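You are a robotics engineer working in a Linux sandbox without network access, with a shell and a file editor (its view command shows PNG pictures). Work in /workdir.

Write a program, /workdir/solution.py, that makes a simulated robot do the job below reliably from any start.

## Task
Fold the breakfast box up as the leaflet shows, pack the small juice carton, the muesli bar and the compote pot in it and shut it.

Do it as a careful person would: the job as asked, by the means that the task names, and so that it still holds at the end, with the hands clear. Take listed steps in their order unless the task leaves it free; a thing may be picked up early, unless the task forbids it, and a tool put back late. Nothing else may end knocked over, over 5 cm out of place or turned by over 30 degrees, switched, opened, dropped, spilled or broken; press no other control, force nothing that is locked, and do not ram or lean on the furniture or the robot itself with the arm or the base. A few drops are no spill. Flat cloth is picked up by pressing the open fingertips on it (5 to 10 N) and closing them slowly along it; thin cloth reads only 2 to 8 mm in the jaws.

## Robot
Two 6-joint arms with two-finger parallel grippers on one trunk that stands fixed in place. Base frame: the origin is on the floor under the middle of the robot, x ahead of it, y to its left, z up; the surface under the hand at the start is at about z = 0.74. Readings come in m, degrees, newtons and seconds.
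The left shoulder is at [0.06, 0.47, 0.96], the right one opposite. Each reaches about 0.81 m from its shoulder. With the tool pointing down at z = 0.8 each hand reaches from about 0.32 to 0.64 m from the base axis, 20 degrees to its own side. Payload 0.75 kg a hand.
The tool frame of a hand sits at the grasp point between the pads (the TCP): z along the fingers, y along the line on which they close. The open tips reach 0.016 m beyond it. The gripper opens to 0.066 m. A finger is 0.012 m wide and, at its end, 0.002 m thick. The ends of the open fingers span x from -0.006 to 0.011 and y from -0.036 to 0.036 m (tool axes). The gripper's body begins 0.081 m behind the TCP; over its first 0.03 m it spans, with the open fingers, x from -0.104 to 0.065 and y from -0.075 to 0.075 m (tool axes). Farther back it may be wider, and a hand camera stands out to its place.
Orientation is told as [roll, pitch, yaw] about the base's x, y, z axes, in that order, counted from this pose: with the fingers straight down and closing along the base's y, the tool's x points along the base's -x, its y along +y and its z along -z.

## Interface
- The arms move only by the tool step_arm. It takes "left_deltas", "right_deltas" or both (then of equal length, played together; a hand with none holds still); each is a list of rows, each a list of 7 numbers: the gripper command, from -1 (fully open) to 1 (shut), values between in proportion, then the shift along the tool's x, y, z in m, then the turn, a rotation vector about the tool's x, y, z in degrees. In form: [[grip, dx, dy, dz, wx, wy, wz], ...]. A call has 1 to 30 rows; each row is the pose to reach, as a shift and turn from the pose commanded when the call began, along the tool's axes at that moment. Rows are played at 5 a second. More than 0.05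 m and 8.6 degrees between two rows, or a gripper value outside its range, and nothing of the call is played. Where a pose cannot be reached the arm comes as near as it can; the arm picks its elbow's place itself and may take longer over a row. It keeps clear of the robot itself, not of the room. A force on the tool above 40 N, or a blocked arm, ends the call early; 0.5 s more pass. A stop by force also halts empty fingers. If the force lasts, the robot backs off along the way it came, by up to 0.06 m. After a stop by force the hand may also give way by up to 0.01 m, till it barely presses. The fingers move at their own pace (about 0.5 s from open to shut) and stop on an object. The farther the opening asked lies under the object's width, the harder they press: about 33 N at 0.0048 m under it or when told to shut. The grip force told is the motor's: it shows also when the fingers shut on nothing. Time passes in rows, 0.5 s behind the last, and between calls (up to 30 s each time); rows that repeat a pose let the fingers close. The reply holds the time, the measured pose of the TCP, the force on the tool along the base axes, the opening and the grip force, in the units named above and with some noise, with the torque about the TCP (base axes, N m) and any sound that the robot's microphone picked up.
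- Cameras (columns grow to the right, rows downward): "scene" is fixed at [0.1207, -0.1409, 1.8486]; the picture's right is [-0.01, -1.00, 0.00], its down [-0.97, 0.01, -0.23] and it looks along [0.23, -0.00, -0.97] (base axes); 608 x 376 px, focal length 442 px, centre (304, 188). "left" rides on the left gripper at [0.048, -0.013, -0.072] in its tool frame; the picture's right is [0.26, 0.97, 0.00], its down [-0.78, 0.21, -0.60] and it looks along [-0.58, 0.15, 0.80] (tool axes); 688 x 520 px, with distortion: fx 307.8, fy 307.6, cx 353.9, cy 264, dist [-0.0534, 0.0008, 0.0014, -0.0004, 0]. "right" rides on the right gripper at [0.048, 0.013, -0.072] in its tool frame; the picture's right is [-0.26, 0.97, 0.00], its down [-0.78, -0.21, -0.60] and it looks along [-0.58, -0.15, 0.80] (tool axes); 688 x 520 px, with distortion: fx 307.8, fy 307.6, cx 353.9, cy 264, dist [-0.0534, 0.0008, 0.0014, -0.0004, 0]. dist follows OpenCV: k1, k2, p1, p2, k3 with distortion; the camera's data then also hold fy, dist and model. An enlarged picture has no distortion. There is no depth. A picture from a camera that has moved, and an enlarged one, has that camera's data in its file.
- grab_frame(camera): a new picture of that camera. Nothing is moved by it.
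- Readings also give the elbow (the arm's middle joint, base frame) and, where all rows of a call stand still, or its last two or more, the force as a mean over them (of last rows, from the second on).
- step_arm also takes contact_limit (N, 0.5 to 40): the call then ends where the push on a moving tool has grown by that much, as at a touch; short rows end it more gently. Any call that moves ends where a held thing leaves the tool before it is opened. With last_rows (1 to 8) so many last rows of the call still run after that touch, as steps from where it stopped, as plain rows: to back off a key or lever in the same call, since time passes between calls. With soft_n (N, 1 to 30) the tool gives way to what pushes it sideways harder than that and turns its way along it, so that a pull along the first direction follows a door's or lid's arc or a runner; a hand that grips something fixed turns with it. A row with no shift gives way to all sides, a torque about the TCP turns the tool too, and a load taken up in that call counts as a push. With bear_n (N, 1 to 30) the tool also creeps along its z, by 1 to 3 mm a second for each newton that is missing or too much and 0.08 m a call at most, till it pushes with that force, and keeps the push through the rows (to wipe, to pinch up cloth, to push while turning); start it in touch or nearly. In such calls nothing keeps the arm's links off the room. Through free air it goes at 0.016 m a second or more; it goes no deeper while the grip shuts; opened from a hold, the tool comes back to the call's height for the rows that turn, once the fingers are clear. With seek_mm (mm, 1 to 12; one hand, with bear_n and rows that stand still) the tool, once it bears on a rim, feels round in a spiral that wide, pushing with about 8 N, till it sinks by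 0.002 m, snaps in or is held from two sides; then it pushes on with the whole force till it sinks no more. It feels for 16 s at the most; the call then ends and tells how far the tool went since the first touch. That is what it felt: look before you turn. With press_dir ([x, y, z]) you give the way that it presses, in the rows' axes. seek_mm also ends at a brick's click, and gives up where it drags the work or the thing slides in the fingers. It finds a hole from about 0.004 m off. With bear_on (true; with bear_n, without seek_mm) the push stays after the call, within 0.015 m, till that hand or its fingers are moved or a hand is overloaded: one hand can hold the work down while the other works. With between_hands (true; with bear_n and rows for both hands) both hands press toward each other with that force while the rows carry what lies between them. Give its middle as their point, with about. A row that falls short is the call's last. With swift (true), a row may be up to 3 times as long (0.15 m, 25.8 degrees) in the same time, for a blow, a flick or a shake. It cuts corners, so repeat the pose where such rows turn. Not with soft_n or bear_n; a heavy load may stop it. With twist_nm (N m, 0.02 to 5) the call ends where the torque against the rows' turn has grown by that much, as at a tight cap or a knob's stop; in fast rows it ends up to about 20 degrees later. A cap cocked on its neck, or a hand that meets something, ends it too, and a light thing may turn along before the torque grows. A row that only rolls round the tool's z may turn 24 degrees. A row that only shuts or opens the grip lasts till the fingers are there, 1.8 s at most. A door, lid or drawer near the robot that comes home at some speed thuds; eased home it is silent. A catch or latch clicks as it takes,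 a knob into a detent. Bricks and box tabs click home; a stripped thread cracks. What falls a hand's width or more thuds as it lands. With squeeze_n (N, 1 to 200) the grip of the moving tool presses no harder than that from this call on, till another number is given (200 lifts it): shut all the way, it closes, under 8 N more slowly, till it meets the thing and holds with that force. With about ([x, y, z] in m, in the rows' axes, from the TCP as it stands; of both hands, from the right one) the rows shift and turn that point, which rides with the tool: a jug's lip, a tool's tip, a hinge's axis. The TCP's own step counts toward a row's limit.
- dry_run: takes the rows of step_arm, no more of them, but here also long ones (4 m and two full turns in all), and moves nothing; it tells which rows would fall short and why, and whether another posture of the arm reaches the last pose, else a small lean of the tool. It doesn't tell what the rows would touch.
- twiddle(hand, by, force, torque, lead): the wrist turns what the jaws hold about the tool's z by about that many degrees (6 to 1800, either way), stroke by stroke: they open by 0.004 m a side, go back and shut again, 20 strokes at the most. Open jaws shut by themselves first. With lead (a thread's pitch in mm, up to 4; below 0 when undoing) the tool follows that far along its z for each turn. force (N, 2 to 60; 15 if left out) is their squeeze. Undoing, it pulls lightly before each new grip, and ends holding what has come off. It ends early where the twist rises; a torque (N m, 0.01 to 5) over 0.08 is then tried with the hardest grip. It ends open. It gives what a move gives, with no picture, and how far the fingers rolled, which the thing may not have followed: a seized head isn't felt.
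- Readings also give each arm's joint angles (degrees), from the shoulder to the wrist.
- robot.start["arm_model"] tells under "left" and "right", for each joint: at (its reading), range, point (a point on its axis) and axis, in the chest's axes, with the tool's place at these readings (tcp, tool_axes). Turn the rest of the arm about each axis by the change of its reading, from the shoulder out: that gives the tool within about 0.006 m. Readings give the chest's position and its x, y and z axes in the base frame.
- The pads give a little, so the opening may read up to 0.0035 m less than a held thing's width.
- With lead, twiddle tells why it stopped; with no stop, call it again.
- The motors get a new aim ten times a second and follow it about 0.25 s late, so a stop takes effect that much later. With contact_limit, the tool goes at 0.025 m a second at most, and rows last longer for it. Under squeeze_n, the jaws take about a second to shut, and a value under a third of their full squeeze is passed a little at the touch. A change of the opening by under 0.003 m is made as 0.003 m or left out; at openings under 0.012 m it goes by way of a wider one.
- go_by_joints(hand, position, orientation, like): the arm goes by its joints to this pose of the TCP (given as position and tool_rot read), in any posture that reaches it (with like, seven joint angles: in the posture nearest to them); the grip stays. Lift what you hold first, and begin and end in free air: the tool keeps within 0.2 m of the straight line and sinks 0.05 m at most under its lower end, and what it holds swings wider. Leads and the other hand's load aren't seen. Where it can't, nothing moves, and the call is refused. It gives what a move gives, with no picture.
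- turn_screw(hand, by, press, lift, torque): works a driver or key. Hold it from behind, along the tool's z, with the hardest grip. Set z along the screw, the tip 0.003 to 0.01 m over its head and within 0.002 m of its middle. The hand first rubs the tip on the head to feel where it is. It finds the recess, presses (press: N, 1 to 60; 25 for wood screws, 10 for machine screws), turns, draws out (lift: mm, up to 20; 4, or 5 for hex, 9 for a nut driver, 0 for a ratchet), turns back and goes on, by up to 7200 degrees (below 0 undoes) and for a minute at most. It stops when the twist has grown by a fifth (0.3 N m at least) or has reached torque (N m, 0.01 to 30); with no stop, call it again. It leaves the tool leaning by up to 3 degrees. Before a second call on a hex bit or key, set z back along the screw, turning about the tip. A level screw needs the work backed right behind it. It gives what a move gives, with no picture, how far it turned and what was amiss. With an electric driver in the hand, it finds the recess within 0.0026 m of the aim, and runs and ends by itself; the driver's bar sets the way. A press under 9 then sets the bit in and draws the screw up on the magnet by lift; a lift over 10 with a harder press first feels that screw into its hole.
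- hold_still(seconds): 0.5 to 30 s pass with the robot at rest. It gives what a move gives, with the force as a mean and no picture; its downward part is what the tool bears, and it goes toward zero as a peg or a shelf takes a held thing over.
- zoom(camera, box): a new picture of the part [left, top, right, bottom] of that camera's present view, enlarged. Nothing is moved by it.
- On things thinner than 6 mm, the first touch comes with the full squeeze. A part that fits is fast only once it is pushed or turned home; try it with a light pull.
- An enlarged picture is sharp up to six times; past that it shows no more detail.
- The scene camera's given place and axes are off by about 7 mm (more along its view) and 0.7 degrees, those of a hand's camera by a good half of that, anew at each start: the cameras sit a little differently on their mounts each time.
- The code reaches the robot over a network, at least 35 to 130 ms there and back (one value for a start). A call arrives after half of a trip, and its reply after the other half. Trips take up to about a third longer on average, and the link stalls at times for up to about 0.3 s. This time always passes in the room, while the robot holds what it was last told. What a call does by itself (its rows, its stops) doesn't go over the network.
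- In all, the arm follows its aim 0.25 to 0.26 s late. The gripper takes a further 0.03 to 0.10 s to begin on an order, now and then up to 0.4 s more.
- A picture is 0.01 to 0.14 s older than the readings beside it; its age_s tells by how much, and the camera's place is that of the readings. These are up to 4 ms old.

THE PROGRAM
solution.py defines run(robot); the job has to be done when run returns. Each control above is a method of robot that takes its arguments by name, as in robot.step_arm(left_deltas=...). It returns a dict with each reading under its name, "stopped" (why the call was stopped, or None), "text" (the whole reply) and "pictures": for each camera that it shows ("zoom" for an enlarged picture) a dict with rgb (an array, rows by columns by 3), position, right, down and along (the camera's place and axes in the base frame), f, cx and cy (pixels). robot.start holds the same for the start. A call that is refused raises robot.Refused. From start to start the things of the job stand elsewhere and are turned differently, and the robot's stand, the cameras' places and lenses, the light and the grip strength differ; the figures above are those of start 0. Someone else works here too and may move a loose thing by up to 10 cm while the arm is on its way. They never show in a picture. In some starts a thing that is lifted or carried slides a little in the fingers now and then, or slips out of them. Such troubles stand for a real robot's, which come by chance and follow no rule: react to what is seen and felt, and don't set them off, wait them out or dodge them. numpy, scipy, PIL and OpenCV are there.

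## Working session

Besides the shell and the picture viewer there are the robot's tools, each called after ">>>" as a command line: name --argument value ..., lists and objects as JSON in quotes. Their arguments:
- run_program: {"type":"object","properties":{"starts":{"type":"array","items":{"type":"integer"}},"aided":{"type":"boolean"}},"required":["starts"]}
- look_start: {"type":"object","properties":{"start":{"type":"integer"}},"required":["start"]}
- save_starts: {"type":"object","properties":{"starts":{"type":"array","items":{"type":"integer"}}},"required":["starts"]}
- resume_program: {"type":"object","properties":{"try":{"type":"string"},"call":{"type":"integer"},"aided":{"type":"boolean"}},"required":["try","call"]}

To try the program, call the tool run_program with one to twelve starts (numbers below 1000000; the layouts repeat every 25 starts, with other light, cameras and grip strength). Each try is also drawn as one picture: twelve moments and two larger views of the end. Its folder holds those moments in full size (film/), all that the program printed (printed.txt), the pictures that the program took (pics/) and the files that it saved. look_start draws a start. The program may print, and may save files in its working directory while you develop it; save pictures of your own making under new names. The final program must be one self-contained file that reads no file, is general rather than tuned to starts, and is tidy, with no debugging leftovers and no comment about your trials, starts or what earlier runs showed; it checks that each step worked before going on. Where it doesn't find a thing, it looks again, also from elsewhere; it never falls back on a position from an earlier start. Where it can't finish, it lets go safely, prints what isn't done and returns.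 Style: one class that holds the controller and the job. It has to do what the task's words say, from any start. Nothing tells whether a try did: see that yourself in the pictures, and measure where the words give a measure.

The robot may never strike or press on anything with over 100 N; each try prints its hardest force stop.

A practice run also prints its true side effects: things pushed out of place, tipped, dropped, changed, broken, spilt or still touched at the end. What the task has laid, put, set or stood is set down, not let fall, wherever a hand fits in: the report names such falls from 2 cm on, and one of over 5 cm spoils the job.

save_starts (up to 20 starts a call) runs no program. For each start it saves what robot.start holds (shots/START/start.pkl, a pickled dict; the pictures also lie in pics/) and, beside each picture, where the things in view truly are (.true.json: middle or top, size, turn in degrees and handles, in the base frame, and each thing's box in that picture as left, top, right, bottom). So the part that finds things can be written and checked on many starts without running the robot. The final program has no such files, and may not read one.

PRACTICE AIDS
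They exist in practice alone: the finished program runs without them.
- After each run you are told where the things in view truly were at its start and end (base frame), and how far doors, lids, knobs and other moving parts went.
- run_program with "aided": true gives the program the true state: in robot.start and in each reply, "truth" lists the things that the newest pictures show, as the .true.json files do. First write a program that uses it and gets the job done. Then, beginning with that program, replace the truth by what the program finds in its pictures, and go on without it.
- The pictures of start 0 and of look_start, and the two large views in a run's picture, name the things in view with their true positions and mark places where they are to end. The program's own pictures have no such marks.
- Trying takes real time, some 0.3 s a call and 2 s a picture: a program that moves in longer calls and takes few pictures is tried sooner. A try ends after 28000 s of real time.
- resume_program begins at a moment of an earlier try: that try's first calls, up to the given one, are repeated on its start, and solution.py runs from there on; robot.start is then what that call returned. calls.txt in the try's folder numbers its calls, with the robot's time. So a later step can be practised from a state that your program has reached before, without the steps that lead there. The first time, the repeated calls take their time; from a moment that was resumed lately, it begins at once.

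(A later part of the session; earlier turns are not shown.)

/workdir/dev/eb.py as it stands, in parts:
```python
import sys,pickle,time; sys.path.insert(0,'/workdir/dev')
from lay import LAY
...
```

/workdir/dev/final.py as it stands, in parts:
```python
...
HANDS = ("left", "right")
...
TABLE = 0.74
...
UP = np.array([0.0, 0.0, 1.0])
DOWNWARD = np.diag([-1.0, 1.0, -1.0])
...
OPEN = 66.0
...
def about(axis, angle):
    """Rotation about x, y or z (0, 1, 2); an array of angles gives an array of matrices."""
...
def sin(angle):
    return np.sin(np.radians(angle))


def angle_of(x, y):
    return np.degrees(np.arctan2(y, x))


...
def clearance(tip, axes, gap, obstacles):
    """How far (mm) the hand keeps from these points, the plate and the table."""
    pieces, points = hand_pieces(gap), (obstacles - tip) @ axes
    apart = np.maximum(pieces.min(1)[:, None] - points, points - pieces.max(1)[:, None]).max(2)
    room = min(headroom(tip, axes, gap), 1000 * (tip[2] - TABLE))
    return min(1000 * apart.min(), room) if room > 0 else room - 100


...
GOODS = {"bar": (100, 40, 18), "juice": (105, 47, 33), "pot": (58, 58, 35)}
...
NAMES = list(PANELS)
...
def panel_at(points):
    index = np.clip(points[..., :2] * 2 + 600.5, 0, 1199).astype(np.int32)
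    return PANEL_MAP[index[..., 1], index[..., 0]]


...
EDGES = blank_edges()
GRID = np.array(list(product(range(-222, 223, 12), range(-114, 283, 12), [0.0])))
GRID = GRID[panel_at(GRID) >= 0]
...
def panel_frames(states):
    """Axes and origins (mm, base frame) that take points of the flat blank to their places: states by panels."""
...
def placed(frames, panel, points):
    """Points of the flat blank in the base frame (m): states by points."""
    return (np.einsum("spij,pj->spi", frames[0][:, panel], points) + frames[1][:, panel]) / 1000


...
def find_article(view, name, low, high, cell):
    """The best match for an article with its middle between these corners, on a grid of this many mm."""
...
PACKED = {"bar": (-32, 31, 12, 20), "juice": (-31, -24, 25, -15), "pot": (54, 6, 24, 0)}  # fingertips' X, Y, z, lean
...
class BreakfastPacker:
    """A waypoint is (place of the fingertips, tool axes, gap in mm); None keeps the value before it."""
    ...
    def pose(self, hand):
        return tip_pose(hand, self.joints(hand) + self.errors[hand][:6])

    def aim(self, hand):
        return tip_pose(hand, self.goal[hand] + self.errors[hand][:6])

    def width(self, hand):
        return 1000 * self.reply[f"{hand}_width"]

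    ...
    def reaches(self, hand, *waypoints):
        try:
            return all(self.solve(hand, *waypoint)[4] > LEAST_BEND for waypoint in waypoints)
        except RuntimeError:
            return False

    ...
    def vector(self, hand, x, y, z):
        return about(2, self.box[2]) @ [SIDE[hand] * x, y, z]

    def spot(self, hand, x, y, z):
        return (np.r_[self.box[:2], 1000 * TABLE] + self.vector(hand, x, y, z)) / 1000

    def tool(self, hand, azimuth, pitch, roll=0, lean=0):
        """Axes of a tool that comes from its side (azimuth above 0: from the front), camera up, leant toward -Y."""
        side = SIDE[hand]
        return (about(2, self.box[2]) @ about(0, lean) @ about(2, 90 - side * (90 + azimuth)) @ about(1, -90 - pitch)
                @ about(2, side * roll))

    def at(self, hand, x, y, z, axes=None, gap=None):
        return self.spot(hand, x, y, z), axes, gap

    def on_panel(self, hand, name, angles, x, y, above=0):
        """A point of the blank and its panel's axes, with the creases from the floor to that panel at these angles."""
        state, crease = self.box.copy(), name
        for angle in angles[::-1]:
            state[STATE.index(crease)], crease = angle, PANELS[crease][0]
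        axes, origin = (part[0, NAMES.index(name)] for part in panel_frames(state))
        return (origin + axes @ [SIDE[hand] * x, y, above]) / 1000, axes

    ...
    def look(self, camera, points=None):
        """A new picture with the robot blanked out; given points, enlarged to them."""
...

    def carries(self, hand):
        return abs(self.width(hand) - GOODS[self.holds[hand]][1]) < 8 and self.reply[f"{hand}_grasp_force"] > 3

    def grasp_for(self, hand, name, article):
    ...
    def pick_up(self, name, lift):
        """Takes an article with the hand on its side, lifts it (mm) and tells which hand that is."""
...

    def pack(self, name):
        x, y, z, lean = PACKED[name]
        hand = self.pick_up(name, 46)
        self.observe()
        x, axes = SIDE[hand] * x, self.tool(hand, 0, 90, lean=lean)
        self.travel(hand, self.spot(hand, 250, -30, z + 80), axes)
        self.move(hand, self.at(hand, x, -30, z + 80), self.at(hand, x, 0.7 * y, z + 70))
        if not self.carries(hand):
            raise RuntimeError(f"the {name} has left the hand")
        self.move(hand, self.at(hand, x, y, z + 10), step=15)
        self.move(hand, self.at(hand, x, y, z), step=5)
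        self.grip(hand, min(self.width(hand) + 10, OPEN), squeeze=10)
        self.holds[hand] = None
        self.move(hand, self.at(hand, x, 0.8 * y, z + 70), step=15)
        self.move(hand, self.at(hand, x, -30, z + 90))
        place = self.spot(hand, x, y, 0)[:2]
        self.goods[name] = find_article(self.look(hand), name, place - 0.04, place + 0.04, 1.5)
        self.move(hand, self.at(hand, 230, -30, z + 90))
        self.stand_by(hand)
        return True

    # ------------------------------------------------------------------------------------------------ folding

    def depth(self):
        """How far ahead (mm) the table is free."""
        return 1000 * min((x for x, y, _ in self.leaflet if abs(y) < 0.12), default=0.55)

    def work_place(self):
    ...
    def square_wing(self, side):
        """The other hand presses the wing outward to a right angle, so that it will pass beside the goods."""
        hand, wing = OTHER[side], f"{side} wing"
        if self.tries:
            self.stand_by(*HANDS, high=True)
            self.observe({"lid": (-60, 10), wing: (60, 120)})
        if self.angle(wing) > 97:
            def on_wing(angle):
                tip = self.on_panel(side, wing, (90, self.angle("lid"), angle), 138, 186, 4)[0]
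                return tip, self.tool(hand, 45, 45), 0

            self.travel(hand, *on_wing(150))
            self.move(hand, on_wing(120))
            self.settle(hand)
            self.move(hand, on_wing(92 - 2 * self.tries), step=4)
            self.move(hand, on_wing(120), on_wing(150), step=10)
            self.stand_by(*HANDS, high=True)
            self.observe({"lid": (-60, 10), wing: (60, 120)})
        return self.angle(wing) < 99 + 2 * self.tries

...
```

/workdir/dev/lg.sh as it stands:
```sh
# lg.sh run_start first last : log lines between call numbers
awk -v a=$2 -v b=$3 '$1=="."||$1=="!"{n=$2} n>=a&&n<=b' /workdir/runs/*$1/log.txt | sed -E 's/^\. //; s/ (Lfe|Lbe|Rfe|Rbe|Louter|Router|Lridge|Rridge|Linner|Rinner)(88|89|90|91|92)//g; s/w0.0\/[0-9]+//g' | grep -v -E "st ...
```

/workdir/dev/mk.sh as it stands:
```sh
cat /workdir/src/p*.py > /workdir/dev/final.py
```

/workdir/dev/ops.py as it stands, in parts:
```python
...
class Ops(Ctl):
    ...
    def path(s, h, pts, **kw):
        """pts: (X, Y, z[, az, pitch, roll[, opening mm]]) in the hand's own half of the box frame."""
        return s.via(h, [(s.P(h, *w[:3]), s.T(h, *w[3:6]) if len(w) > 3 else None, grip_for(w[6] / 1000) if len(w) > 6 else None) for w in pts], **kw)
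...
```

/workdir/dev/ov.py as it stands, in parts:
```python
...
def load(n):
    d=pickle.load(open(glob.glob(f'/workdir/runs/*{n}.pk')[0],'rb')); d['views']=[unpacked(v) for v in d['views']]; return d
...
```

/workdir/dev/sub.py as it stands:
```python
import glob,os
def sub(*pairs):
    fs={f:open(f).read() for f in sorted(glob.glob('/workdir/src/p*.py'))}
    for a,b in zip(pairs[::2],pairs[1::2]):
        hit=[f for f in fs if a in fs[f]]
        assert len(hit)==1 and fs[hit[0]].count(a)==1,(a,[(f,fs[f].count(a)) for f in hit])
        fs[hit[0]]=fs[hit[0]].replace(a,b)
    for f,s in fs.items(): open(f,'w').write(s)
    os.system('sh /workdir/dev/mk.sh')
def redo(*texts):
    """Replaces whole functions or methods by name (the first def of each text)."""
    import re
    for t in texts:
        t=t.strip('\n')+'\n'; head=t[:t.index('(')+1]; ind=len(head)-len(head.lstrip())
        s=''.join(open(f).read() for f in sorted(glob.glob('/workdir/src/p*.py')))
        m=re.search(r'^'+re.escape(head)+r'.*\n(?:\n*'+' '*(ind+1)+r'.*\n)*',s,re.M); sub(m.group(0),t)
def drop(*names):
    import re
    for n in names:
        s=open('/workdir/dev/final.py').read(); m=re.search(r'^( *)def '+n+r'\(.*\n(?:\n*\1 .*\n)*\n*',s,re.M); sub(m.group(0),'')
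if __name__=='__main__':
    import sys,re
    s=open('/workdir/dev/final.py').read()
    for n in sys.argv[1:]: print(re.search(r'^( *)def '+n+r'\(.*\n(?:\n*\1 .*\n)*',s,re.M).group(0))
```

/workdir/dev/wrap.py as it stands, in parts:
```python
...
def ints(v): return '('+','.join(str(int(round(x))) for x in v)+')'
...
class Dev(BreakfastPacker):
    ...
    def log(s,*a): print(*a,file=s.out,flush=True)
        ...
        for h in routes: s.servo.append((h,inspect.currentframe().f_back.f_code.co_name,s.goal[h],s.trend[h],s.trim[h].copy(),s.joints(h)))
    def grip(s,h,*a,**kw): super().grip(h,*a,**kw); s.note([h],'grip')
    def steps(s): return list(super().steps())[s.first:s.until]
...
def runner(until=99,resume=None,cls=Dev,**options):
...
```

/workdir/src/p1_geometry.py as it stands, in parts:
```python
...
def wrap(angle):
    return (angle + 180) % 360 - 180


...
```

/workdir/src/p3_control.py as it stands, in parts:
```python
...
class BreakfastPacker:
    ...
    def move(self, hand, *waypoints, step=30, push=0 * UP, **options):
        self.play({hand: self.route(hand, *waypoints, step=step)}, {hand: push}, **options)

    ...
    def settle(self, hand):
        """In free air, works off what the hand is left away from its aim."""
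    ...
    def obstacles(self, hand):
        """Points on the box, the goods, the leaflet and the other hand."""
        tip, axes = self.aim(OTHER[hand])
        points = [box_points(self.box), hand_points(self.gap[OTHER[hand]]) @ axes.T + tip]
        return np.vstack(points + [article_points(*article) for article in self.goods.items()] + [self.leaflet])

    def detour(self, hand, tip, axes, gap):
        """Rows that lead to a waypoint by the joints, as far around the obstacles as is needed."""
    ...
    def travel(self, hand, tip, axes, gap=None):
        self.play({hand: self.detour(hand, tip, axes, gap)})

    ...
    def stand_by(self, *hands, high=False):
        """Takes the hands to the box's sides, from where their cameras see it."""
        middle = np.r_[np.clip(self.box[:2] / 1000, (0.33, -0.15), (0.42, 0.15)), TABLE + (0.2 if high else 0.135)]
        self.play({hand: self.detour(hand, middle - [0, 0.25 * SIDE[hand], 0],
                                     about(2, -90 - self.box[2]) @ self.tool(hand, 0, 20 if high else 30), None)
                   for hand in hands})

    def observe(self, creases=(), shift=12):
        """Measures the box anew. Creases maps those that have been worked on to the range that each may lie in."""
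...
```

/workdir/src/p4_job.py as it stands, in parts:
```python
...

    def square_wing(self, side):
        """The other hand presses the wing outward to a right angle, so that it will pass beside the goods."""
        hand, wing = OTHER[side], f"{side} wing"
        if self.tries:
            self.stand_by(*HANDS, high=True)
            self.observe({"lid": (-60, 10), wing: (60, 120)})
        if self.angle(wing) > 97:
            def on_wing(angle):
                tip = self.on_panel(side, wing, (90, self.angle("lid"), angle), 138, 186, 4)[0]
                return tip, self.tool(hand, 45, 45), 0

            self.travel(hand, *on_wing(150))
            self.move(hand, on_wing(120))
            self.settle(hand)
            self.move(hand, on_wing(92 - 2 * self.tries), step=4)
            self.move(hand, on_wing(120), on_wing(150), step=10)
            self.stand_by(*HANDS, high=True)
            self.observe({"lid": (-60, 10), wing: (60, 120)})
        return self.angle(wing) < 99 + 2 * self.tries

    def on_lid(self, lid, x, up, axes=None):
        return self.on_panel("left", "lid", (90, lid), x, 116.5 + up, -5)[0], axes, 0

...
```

View /workdir/runs/071_start14/film.png

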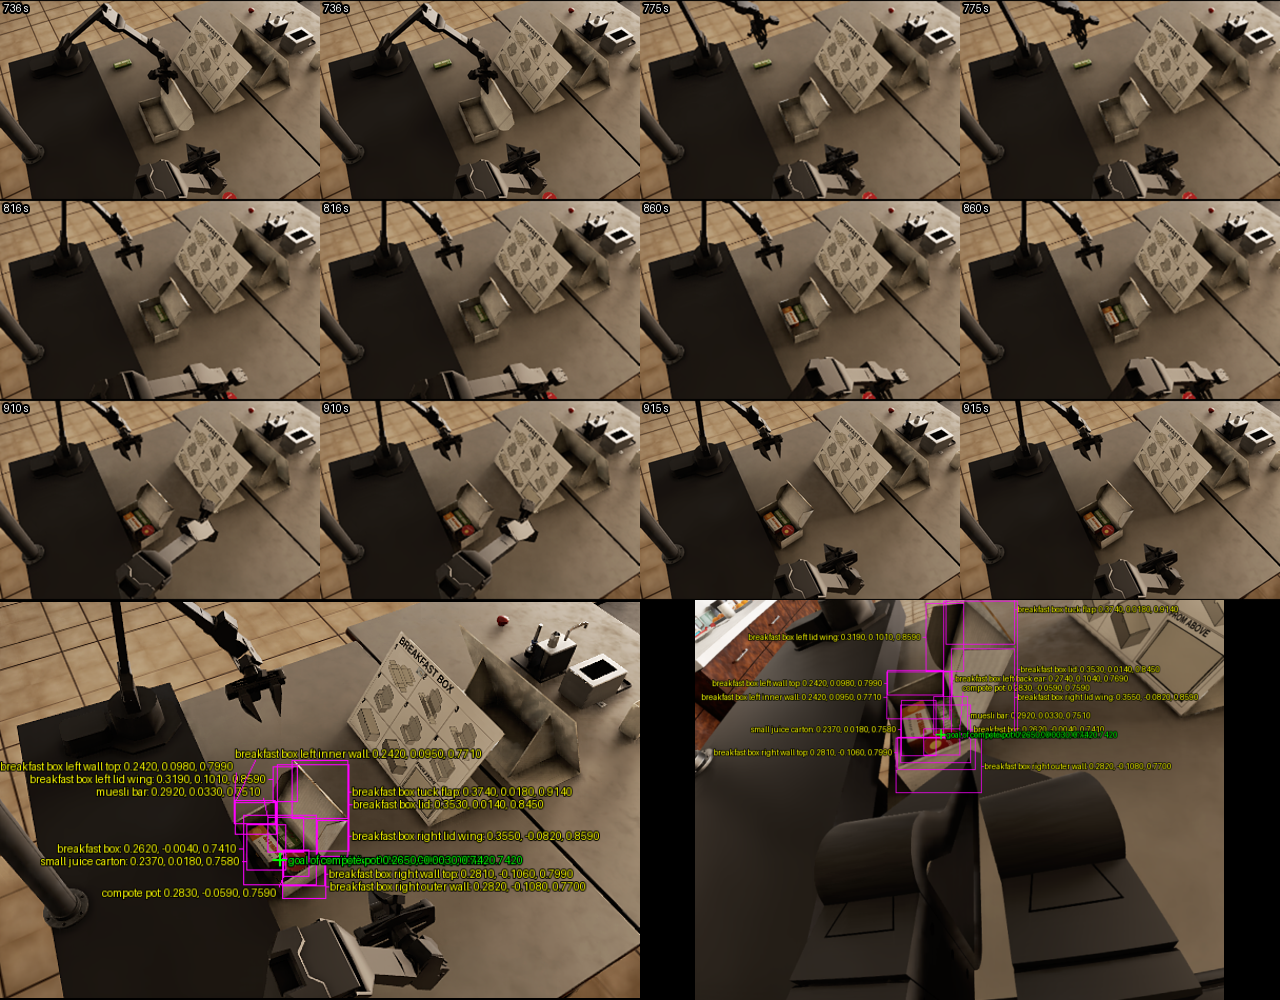

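```bash
cd /workdir/dev; cat pq.py; cat > /tmp/t.py <<'E'
import sys; sys.path.insert(0,'/workdir/dev')
import pickle
from final import *
p=BreakfastPacker.__new__(BreakfastPacker); p.__dict__.update(pickle.load(open('/workdir/runs/071_start14/20.ck','rb')))
for bx in (353,325):
  p.box[0]=bx
  for side in HANDS:
    k=NAMES.index(f'{side} wing'); pan=np.r_[panel_at(GRID), EDGES.panel]; pts=placed(panel_frames(p.box),pan,np.r_[GRID,EDGES.place])[0][pan!=k]
    for hand in HANDS:
        out=[]
        for az,pitch in product((45,60,75,90),(25,35,50)):
            ax=p.tool(hand,az,pitch); W=[p.on_panel(side,f'{side} wing',(90,-34,a),138,180,4)[0] for a in(125,92)]; W=[W[0]-0.07*ax[:,2]]+W
            ok=p.reaches(hand,*[(w,ax,0) for w in W]); c=min(clearance(w,ax,0,pts) for w in W)
            out.append(f"{az}/{pitch}:{c:.0f}{'' if ok else 'x'}")
        print(bx,side,hand,*out)
E
python /tmp/t.py
```

```text
from wrap import *
class P(BreakfastPacker):
    def __init__(s,box): s.box=np.r_[box,np.zeros(len(STATE)-3)].astype(float); s.errors={c:np.zeros(12) for c in CAMERAS}
    def q(s,h,tip,axes,gap=0):
        try: return ints(joints_for(h,tip-axes@TIP,axes)),round(headroom(tip,axes,gap or 0))
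        except RuntimeError as e: return 'reach'
353 left left 45/25:16x 45/35:18x 45/50:19x 60/25:14 60/35:20 60/50:21 75/25:11 75/35:26 75/50:22 90/25:14 90/35:32 90/50:25
353 left right 45/25:15 45/35:14x 45/50:10 60/25:11 60/35:22 60/50:21 75/25:11 75/35:25 75/50:22 90/25:14 90/35:32 90/50:25
353 right left 45/25:15 45/35:14x 45/50:10 60/25:11 60/35:22 60/50:21 75/25:11 75/35:25 75/50:22 90/25:14 90/35:32 90/50:25x
353 right right 45/25:16x 45/35:18 45/50:19x 60/25:14 60/35:20 60/50:21 75/25:11 75/35:26 75/50:22 90/25:14 90/35:32 90/50:25
325 left left 45/25:16 45/35:18x 45/50:19x 60/25:14 60/35:20 60/50:21 75/25:11 75/35:26 75/50:22 90/25:14 90/35:30 90/50:25
325 left right 45/25:15 45/35:14 45/50:10 60/25:11 60/35:22 60/50:21 75/25:11 75/35:25 75/50:22 90/25:14 90/35:30 90/50:25
325 right left 45/25:15 45/35:14 45/50:10 60/25:11 60/35:22 60/50:21 75/25:11 75/35:25 75/50:22 90/25:14 90/35:26 90/50:25x
325 right right 45/25:16 45/35:18 45/50:19x 60/25:14 60/35:20 60/50:21 75/25:11 75/35:26 75/50:22 90/25:14 90/35:26 90/50:25
```

```bash
cd /workdir/dev; python - <<'E'
from sub import *
drop('square_wing')
sub('''    def on_lid(self, lid, x, up, axes=None):''','''    def square_wings(self):
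        """Presses the wings outward to a right angle, so that they will pass beside the goods."""
        hand, axes = "right", self.tool("right", 78, 38)
        creases = {"lid": (-60, 10), "left wing": (60, 112), "right wing": (60, 112)}
        if self.tries:
            self.stand_by(*HANDS, high=True)
            self.observe(creases)
        for side in HANDS:
            if self.angle(f"{side} wing") > 96:
                beside, against = (self.on_panel(side, f"{side} wing", (90, self.angle("lid"), angle), 138, 180, 5)[0]
                                   for angle in (122, 92 - self.tries))
                self.travel(hand, beside - 0.09 * axes[:, 2], axes, 0)
                self.move(hand, (beside, None, None), step=15)
                self.settle(hand)
                self.move(hand, (against, None, None), step=4)
                self.move(hand, (beside, None, None), (beside - 0.09 * axes[:, 2], None, None), step=15)
        self.stand_by(*HANDS, high=True)
        self.observe(creases)
        return max(self.angle("left wing"), self.angle("right wing")) < 99 + 2 * self.tries

    def on_lid(self, lid, x, up, axes=None):''',
'''        for hand in HANDS:
            yield f"square the {hand} wing", self.square_wing, hand
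''','''        yield "square the wings", self.square_wings
''')
s=open('wrap.py').read()
s=s.replace("    def grip(s,h,*a,**kw)","""    def detour(s,hand,tip,axes,gap):
        rows=super().detour(hand,tip,axes,gap); ob=s.obstacles(hand); w=max(s.gap[hand],rows[-1][2]); c=[clearance(*r[:2],w,ob) for r in [s.aim(hand)]+rows]
        if min(c)<6: s.log('D',hand,inspect.currentframe().f_back.f_back.f_code.co_name,'clear',ints([c[0],min(c),c[-1]]))
        return rows
    def grip(s,h,*a,**kw)""")
open('wrap.py','w').write(s)
E
cat > ../solution.py <<'E'
import sys; sys.path.insert(0,'/workdir/dev')
import wrap
run = wrap.runner(resume='071_start14/20', lean_on_truth=True, max_tries=1)
E
```

```text
(no output)
```

>>> resume_program --try "071_start14" --call 595 --aided true

```text
start 14: the program ran to its end; ended at 996 s after 51 calls; force stops 0; side effects: none; picture: runs/072_start14/film.png
truly, at the start (base frame, m): breakfast box middle [0.292, 0.058, 0.741], turned -88.0 degrees; small juice carton middle [0.486, -0.257, 0.756], turned 114.0 degrees; breakfast box inside top [0.296, 0.058, 0.742], turned -88.0 degrees; muesli bar middle [0.459, 0.269, 0.749], turned 77.0 degrees; compote pot middle [0.666, -0.156, 0.757], turned 39.0 degrees; breakfast box right outer wall middle [0.297, -0.077, 0.741], turned to 0.0 degrees (shut 90.0, open 0.0); breakfast box right wall top middle [0.298, -0.108, 0.741], turned to 0.0 degrees (shut 90.0, open 0.0); breakfast box left outer wall middle [0.288, 0.193, 0.741], turned to 0.0 degrees (shut 90.0, open 0.0); breakfast box right inner wall middle [0.299, -0.139, 0.741], turned to 0.0 degrees (shut 90.0, open 0.0); breakfast box right front ear middle [0.211, -0.074, 0.741], turned to -0.0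 degrees (shut 90.0, open 0.0); breakfast box left back ear middle [0.374, 0.19, 0.741], turned to 0.0 degrees (shut 90.0, open 0.0); breakfast box left wall top middle [0.287, 0.224, 0.741], turned to 0.0 degrees (shut 90.0, open 0.0); breakfast box left inner wall middle [0.286, 0.255, 0.741], turned to 0.0 degrees (shut 90.0, open 0.0); breakfast box right back ear middle [0.383, -0.069, 0.741], turned to 0.0 degrees (shut 90.0, open 0.0); breakfast box left front ear middle [0.202, 0.184, 0.741], turned to -0.0 degrees (shut 90.0, open 0.0); breakfast box back wall middle [0.38, 0.061, 0.741], turned to -0.0 degrees (shut 90.0, open 0.0)
truly, at the end (base frame, m): breakfast box right wall top middle [0.354, -0.117, 0.799], turned to 95.5 degrees (shut 90.0, open 0.0); breakfast box right outer wall middle [0.354, -0.119, 0.77], turned to 89.6 degrees (shut 90.0, open 0.0); breakfast box right inner wall middle [0.354, -0.114, 0.77], turned to 84.2 degrees (shut 90.0, open 0.0); breakfast box right lid wing middle [0.353, -0.111, 0.775], turned to 88.5 degrees (shut 90.0, open 0.0); breakfast box left wall top middle [0.356, 0.091, 0.799], turned to 88.1 degrees (shut 90.0, open 0.0); breakfast box left outer wall middle [0.356, 0.093, 0.77], turned to 89.6 degrees (shut 90.0, open 0.0); breakfast box left inner wall middle [0.356, 0.088, 0.771], turned to 91.7 degrees (shut 90.0, open 0.0)
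truly, parts that move: breakfast box right outer wall turns from 90 (shut) to 0 (open) degrees: 0 at the start, 0 to 89.6 on the way, 89.6 at the end; breakfast box right wall top turns from 90 (shut) to 0 (open) degrees: 0 at the start, 0 to 96 on the way, 95.5 at the end; breakfast box left outer wall turns from 90 (shut) to 0 (open) degrees: 0 at the start, 0 to 89.6 on the way, 89.6 at the end; breakfast box right inner wall turns from 90 (shut) to 0 (open) degrees: 0 at the start, 0 to 84.2 on the way, 84.2 at the end; breakfast box right front ear turns from 90 (shut) to 0 (open) degrees: -0 at the start, -0 to 89.5 on the way, 89.5 at the end; breakfast box left back ear turns from 90 (shut) to 0 (open) degrees: 0 at the start, 0 to 89.5 on the way, 89.5 at the end; breakfast box left wall top turns from 90 (shut) to 0 (open) degrees: 0 at the start, 0 to 88.1 on the way, 88.1 at the end; breakfast box left inner wall turns from 90 (shut) to 0 (open) degrees: 0 at the start, 0 to 91.7 on the way, 91.7 at the end
The box is folded, packed and shut.
END shut
```

```bash
cd /workdir; sh dev/lg.sh 072_start14 514 700
```

```text
597 square_wings:11 R(-57,-2,186)e(1,-1,1)F(3,-2,3) Rwing97
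598 square_wings:12 R(-72,69,130)e(0,0,1)F(14,-5,3)
599 square_wings:14 R(-91,63,135)e(1,1,1)F(16,-5,2) Lwing95
600 square_wings:15 R(-57,-1,182)e(1,0,-2)F(-15,4,-4)
601 square_wings:11 R(86,-1,183)e(-1,0,-1)F(-11,3,-2)
602 square_wings:12 R(73,68,128)e(1,-1,-1)F(8,-5,3)
603 square_wings:14 R(91,61,133)e(0,-1,-1)F(-11,4,-6) Rwing85
604 square_wings:15 R(88,0,185)e(1,1,1)F(-10,4,-4)
O 52 (353,-13,-92) front91 back90 lid-34 tuck65 Lwing95 Rwing85 Rridge96 Rinner84 share 0.50 u1.3 err (-1,-1,0) ?lid
#21 shut  try 0 call 609 t 923
O 53 (353,-13,-92) front90 back90 lid-34 tuck65 Lwing95 Rwing85 Rridge96 Rinner84 share 0.49 u0.6 err (-1,-1,0) ?lid ?tuck
615 lower_lid:3 L(-190,141,116)e(0,0,0)F(-2,-13,4)
616 lower_lid:4 L(-59,141,112)e(1,-2,-1)F(-8,-15,5)
617 lower_lid:7 L(-12,62,159)e(-2,1,-2)F(1,2,-6) back91 lid-1
618 lower_lid:8 L(-8,-17,122)e(-3,5,0)F(10,11,-4) lid51 Rwing88
619 lower_lid:9 L(-7,-34,90)e(-2,5,1)F(1,3,5) lid72
620 lower_lid:10 L(-6,40,146)e(-1,-1,-1)F(-10,-13,1) lid38
O 54 (353,-13,-92) front90 back91 lid38 tuck64 Lwing95 Rwing88 Rridge96 Rinner84 share 0.46 u0.8 err (-1,-1,0)
625 shut:11 L(-6,20,94)e(-1,3,-1)F(10,13,-4) lid49
O 55 (353,-13,-92) front90 back91 lid49 tuck64 Lwing95 Rwing88 Rridge96 Rinner84 share 0.48 u0.7 err (0,-1,0)
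630 shut:20 R(15,-73,137)e(0,-1,0)F(6,-3,2)
631 shut:21 R(13,-49,89)e(-2,-6,0)F(8,-6,3) lid53 tuck114
632 shut:22 R(14,-38,91)e(-1,5,2)F(4,-5,3) lid50 tuck129
633 shut:24 R(16,-44,77)e(1,5,2)F(-2,-2,4) L(-7,16,88)e(-2,5,1)F(5,7,5) x355 lid60 tuck122
634 shut:24 R(17,-49,67)e(2,4,-1)F(-1,0,4) L(-7,14,83)e(-2,5,1)F(3,4,8) lid65 tuck116
635 shut:24 R(17,-54,65)e(2,3,-2)F(-9,2,-5) L(-8,12,77)e(-3,5,0)F(3,5,7) lid73 tuck110
636 shut:26 R(23,-69,83)e(0,1,-1)F(-11,6,-6) lid76 tuck101
637 shut:27 L(-9,7,61)e(-4,4,-4)F(2,4,5) lid91 tuck89
638 shut:28 R(16,-42,68)e(1,0,0)F(-2,2,5)
639 shut:29 R(20,-44,56)e(5,-2,-5)F(0,1,10)
640 shut:30 L(-5,3,122)e(0,-1,-3)F(0,0,-7) R(12,-42,120)e(-3,0,-1)F(-1,-1,-7)
D right shut clear (2,2,89)
O 56 (356,-12,-91) front89 back91 lid91 tuck89 Lwing95 Rwing88 Rridge96 Rinner84 share 0.40 u0.5 err (0,-1,1)
END 22 shut  (355,-13,-91) front89 back91 lid91 tuck89 Lwing95 Rwing88 Rridge96 Rinner84 t 996 real 261
```

View /workdir/runs/072_start14/film.png

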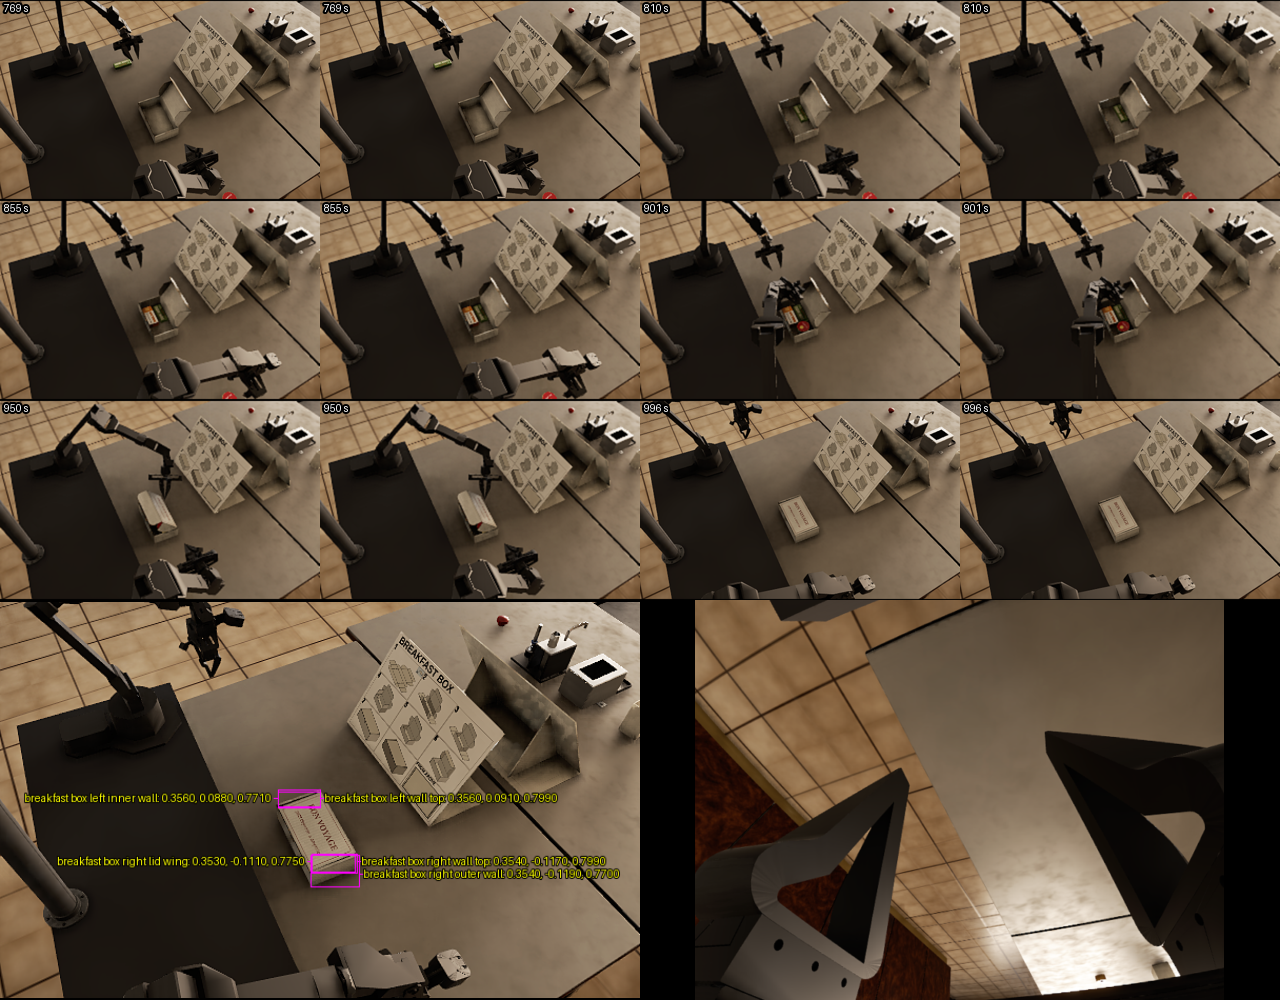

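```bash
cd /workdir; for d in runs/064_* runs/065_*; do echo $d $(stat -c '%y' $d/0.ck | cut -c12-19) $(stat -c '%y' $d/log.txt | cut -c12-19) $(tail -1 $d/log.txt | grep -o 't [0-9]* real.*') $(ls $d/pics/*.png | wc -l); done; head -5 runs/072_start14/calls.txt | cut -c1-200; grep -h '^#' runs/06[5-8]_start14/log.txt; du -sh runs; df -h . | tail -1
```

```text
runs/064_start14 01:48:18 01:54:09 t 228 real 351 54
runs/064_start17 01:48:18 01:54:20 t 240 real 362 54
runs/064_start6 01:48:19 01:54:17 t 229 real 358 54
runs/065_start14 01:55:39 02:13:15 t 546 real 1057 117
runs/065_start17 01:55:37 02:11:24 t 487 real 947 115
1 4.1 s step_arm
2 4.9 s go_by_joints
3 5.8 s go_by_joints
4 6.6 s step_arm
5 6.7 s grab_frame
#0 calibrate  try 0 call 0 t 0
#1 look_around  try 0 call 49 t 80
#2 clear_goods  try 0 call 51 t 81
#3 align_blank  try 0 call 123 t 175
#3 align_blank  try 1 call 150 t 209
#4 fold_wall back try 0 call 175 t 232
#5 fold_wall front try 0 call 229 t 314
#5 fold_wall front try 1 call 247 t 337
#5 fold_wall front try 2 call 287 t 408
#6 fold_ear left back try 0 call 332 t 487
#6 fold_ear left back try 1 call 353 t 513
#6 fold_ear left back try 2 call 368 t 531
#6 fold_ear left back try 0 call 332 t 487
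#7 fold_ear left front try 0 call 349 t 513
#8 erect_back left try 0 call 357 t 527
#9 fold_side left try 0 call 366 t 541
#10 <lambda>  try 0 call 390 t 583
#10 fold_ear right back try 0 call 390 t 583
#11 fold_ear right front try 0 call 414 t 614
#12 erect_back right try 0 call 422 t 628
#13 fold_side right try 0 call 422 t 628
#13 fold_side right try 1 call 451 t 674
#13 fold_side right try 0 call 422 t 628
#13 fold_side right try 1 call 448 t 671
#14 bend_tuck  try 0 call 456 t 675
#15 bend_wings  try 0 call 494 t 736
#16 place_box  try 0 call 514 t 769
#17 pack bar try 0 call 514 t 769
#18 pack juice try 0 call 540 t 811
#18 pack juice try 1 call 553 t 828
972M	runs
/dev/vda        252G  2.5G   79G   4% /
```

```bash
cd /workdir/dev; python - <<'E'
from sub import *
sub('self.tool("right", 78, 38)','self.tool("right", 86, 38)','138, 180, 5)[0]','138, 180, 6)[0]',
"(122, 92 - self.tries)","(122, 92 - 2 * self.tries)")
redo('''    def carries(self, hand):
        return self.width(hand) > 12 and self.reply[f"{hand}_grasp_force"] > 3
''','''    def pack(self, name):
        """Sets an article down in its place in the box, allowing for where it sits in the fingers."""
        x, y, z, lean = PACKED[name]
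        hand = self.pick_up(name, 46)
        grasp = self.aim(hand)
        self.observe()
        place, axes = self.spot("right", x, y, 0)[:2], self.tool(hand, 0, 90, lean=lean)
        axes = axes @ about(1, angle_of(-grasp[1][2, 2], grasp[1][2, 0]))
        self.move(hand, (np.r_[grasp[0][:2], TABLE + (z + 75) / 1000], None, None))
        self.travel(hand, self.spot(hand, 250, -30, z + 80), axes)
        self.move(hand, self.at("right", x, -30, z + 80), self.at("right", x, 0.7 * y, z + 70))
        x -= 1000 * self.offset_in_hand(hand, grasp[1]) * axes[:, 0] @ self.vector("right", 1, 0, 0)
        self.move(hand, self.at("right", x, 0.8 * y, z + 55), self.at("right", x, y, z + 10), step=15)
        self.move(hand, self.at("right", x, y, z), step=5)
        self.grip(hand, min(GOODS[name][1] + 7, OPEN), squeeze=10)
        self.holds[hand] = None
        self.move(hand, self.at("right", x, 0.8 * y, z + 70), step=15)
        self.move(hand, self.at("right", x, -30, z + 90))
        article = find_article(self.look(hand), name, place - 0.06, place + 0.06, 1.5)
        self.move(hand, self.at(hand, 230, -30, z + 90))
        self.stand_by(hand)
        if article.score < 0.3:
            return False
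        self.goods[name] = article
        askew = name != "pot" and abs(sin(article.yaw - self.box[2])) > 0.14
        return np.linalg.norm(article.place - place) < 0.008 + 0.001 * self.tries and not askew
''')
sub('''    def pack(self, name):''','''    def offset_in_hand(self, hand, axes):
        """How far (m) along the tool's x the carried article's middle lies, if it was taken with these axes."""
        name, view, (tip, tool) = self.holds[hand], self.look(hand), self.pose(hand)
        if not self.carries(hand):
            raise RuntimeError(f"the {name} has left the hand")
        view.place, view.axes = self.grasp_level * UP + axes @ tool.T @ (view.place - tip), axes @ tool.T @ view.axes
        article = find_article(view, name, (-0.03, -0.03), (0.03, 0.03), 1.5)
        return article.place @ axes[:2, 0] if article.score > 0.35 else 0

    def pack(self, name):''')
E
python - <<'E'
import sys; sys.path.insert(0,'/workdir/dev')
from final import *
g=about(2,40)@about(1,20)@DOWNWARD
a=DOWNWARD@about(1,angle_of(-g[2,2],g[2,0])); print(g[2],a[2])
E
cat > ../solution.py <<'E'
import sys; sys.path.insert(0,'/workdir/dev')
import wrap
run = wrap.runner(max_tries=3)
E
python dry.py "[14]" 99 0.58 2>&1 | tail -12
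```

```text
[ 0.34202014  0.         -0.93969262] [ 0.34202014  0.         -0.93969262]
    for st in list(s.steps())[:upto]: s.attempt(*st[1:])
                                      ~~~~~~~~~^^^^^^^^^
  File "/workdir/dev/dry.py", line 55, in attempt
    s.near={}; s.tries=0; r=s.rows; ok=step(*a)
                                       ~~~~^^^^
  File "/workdir/dev/final.py", line 1185, in pack
    x -= 1000 * self.offset_in_hand(hand, grasp[1]) * axes[:, 0] @ self.vector("right", 1, 0, 0)
                ~~~~~~~~~~~~~~~~~~~^^^^^^^^^^^^^^^^
  File "/workdir/dev/final.py", line 1170, in offset_in_hand
    view.place, view.axes = self.grasp_level * UP + axes @ tool.T @ (view.place - tip), axes @ tool.T @ view.axes
                                                                     ^^^^^^^^^^
AttributeError: 'NoneType' object has no attribute 'place'
```

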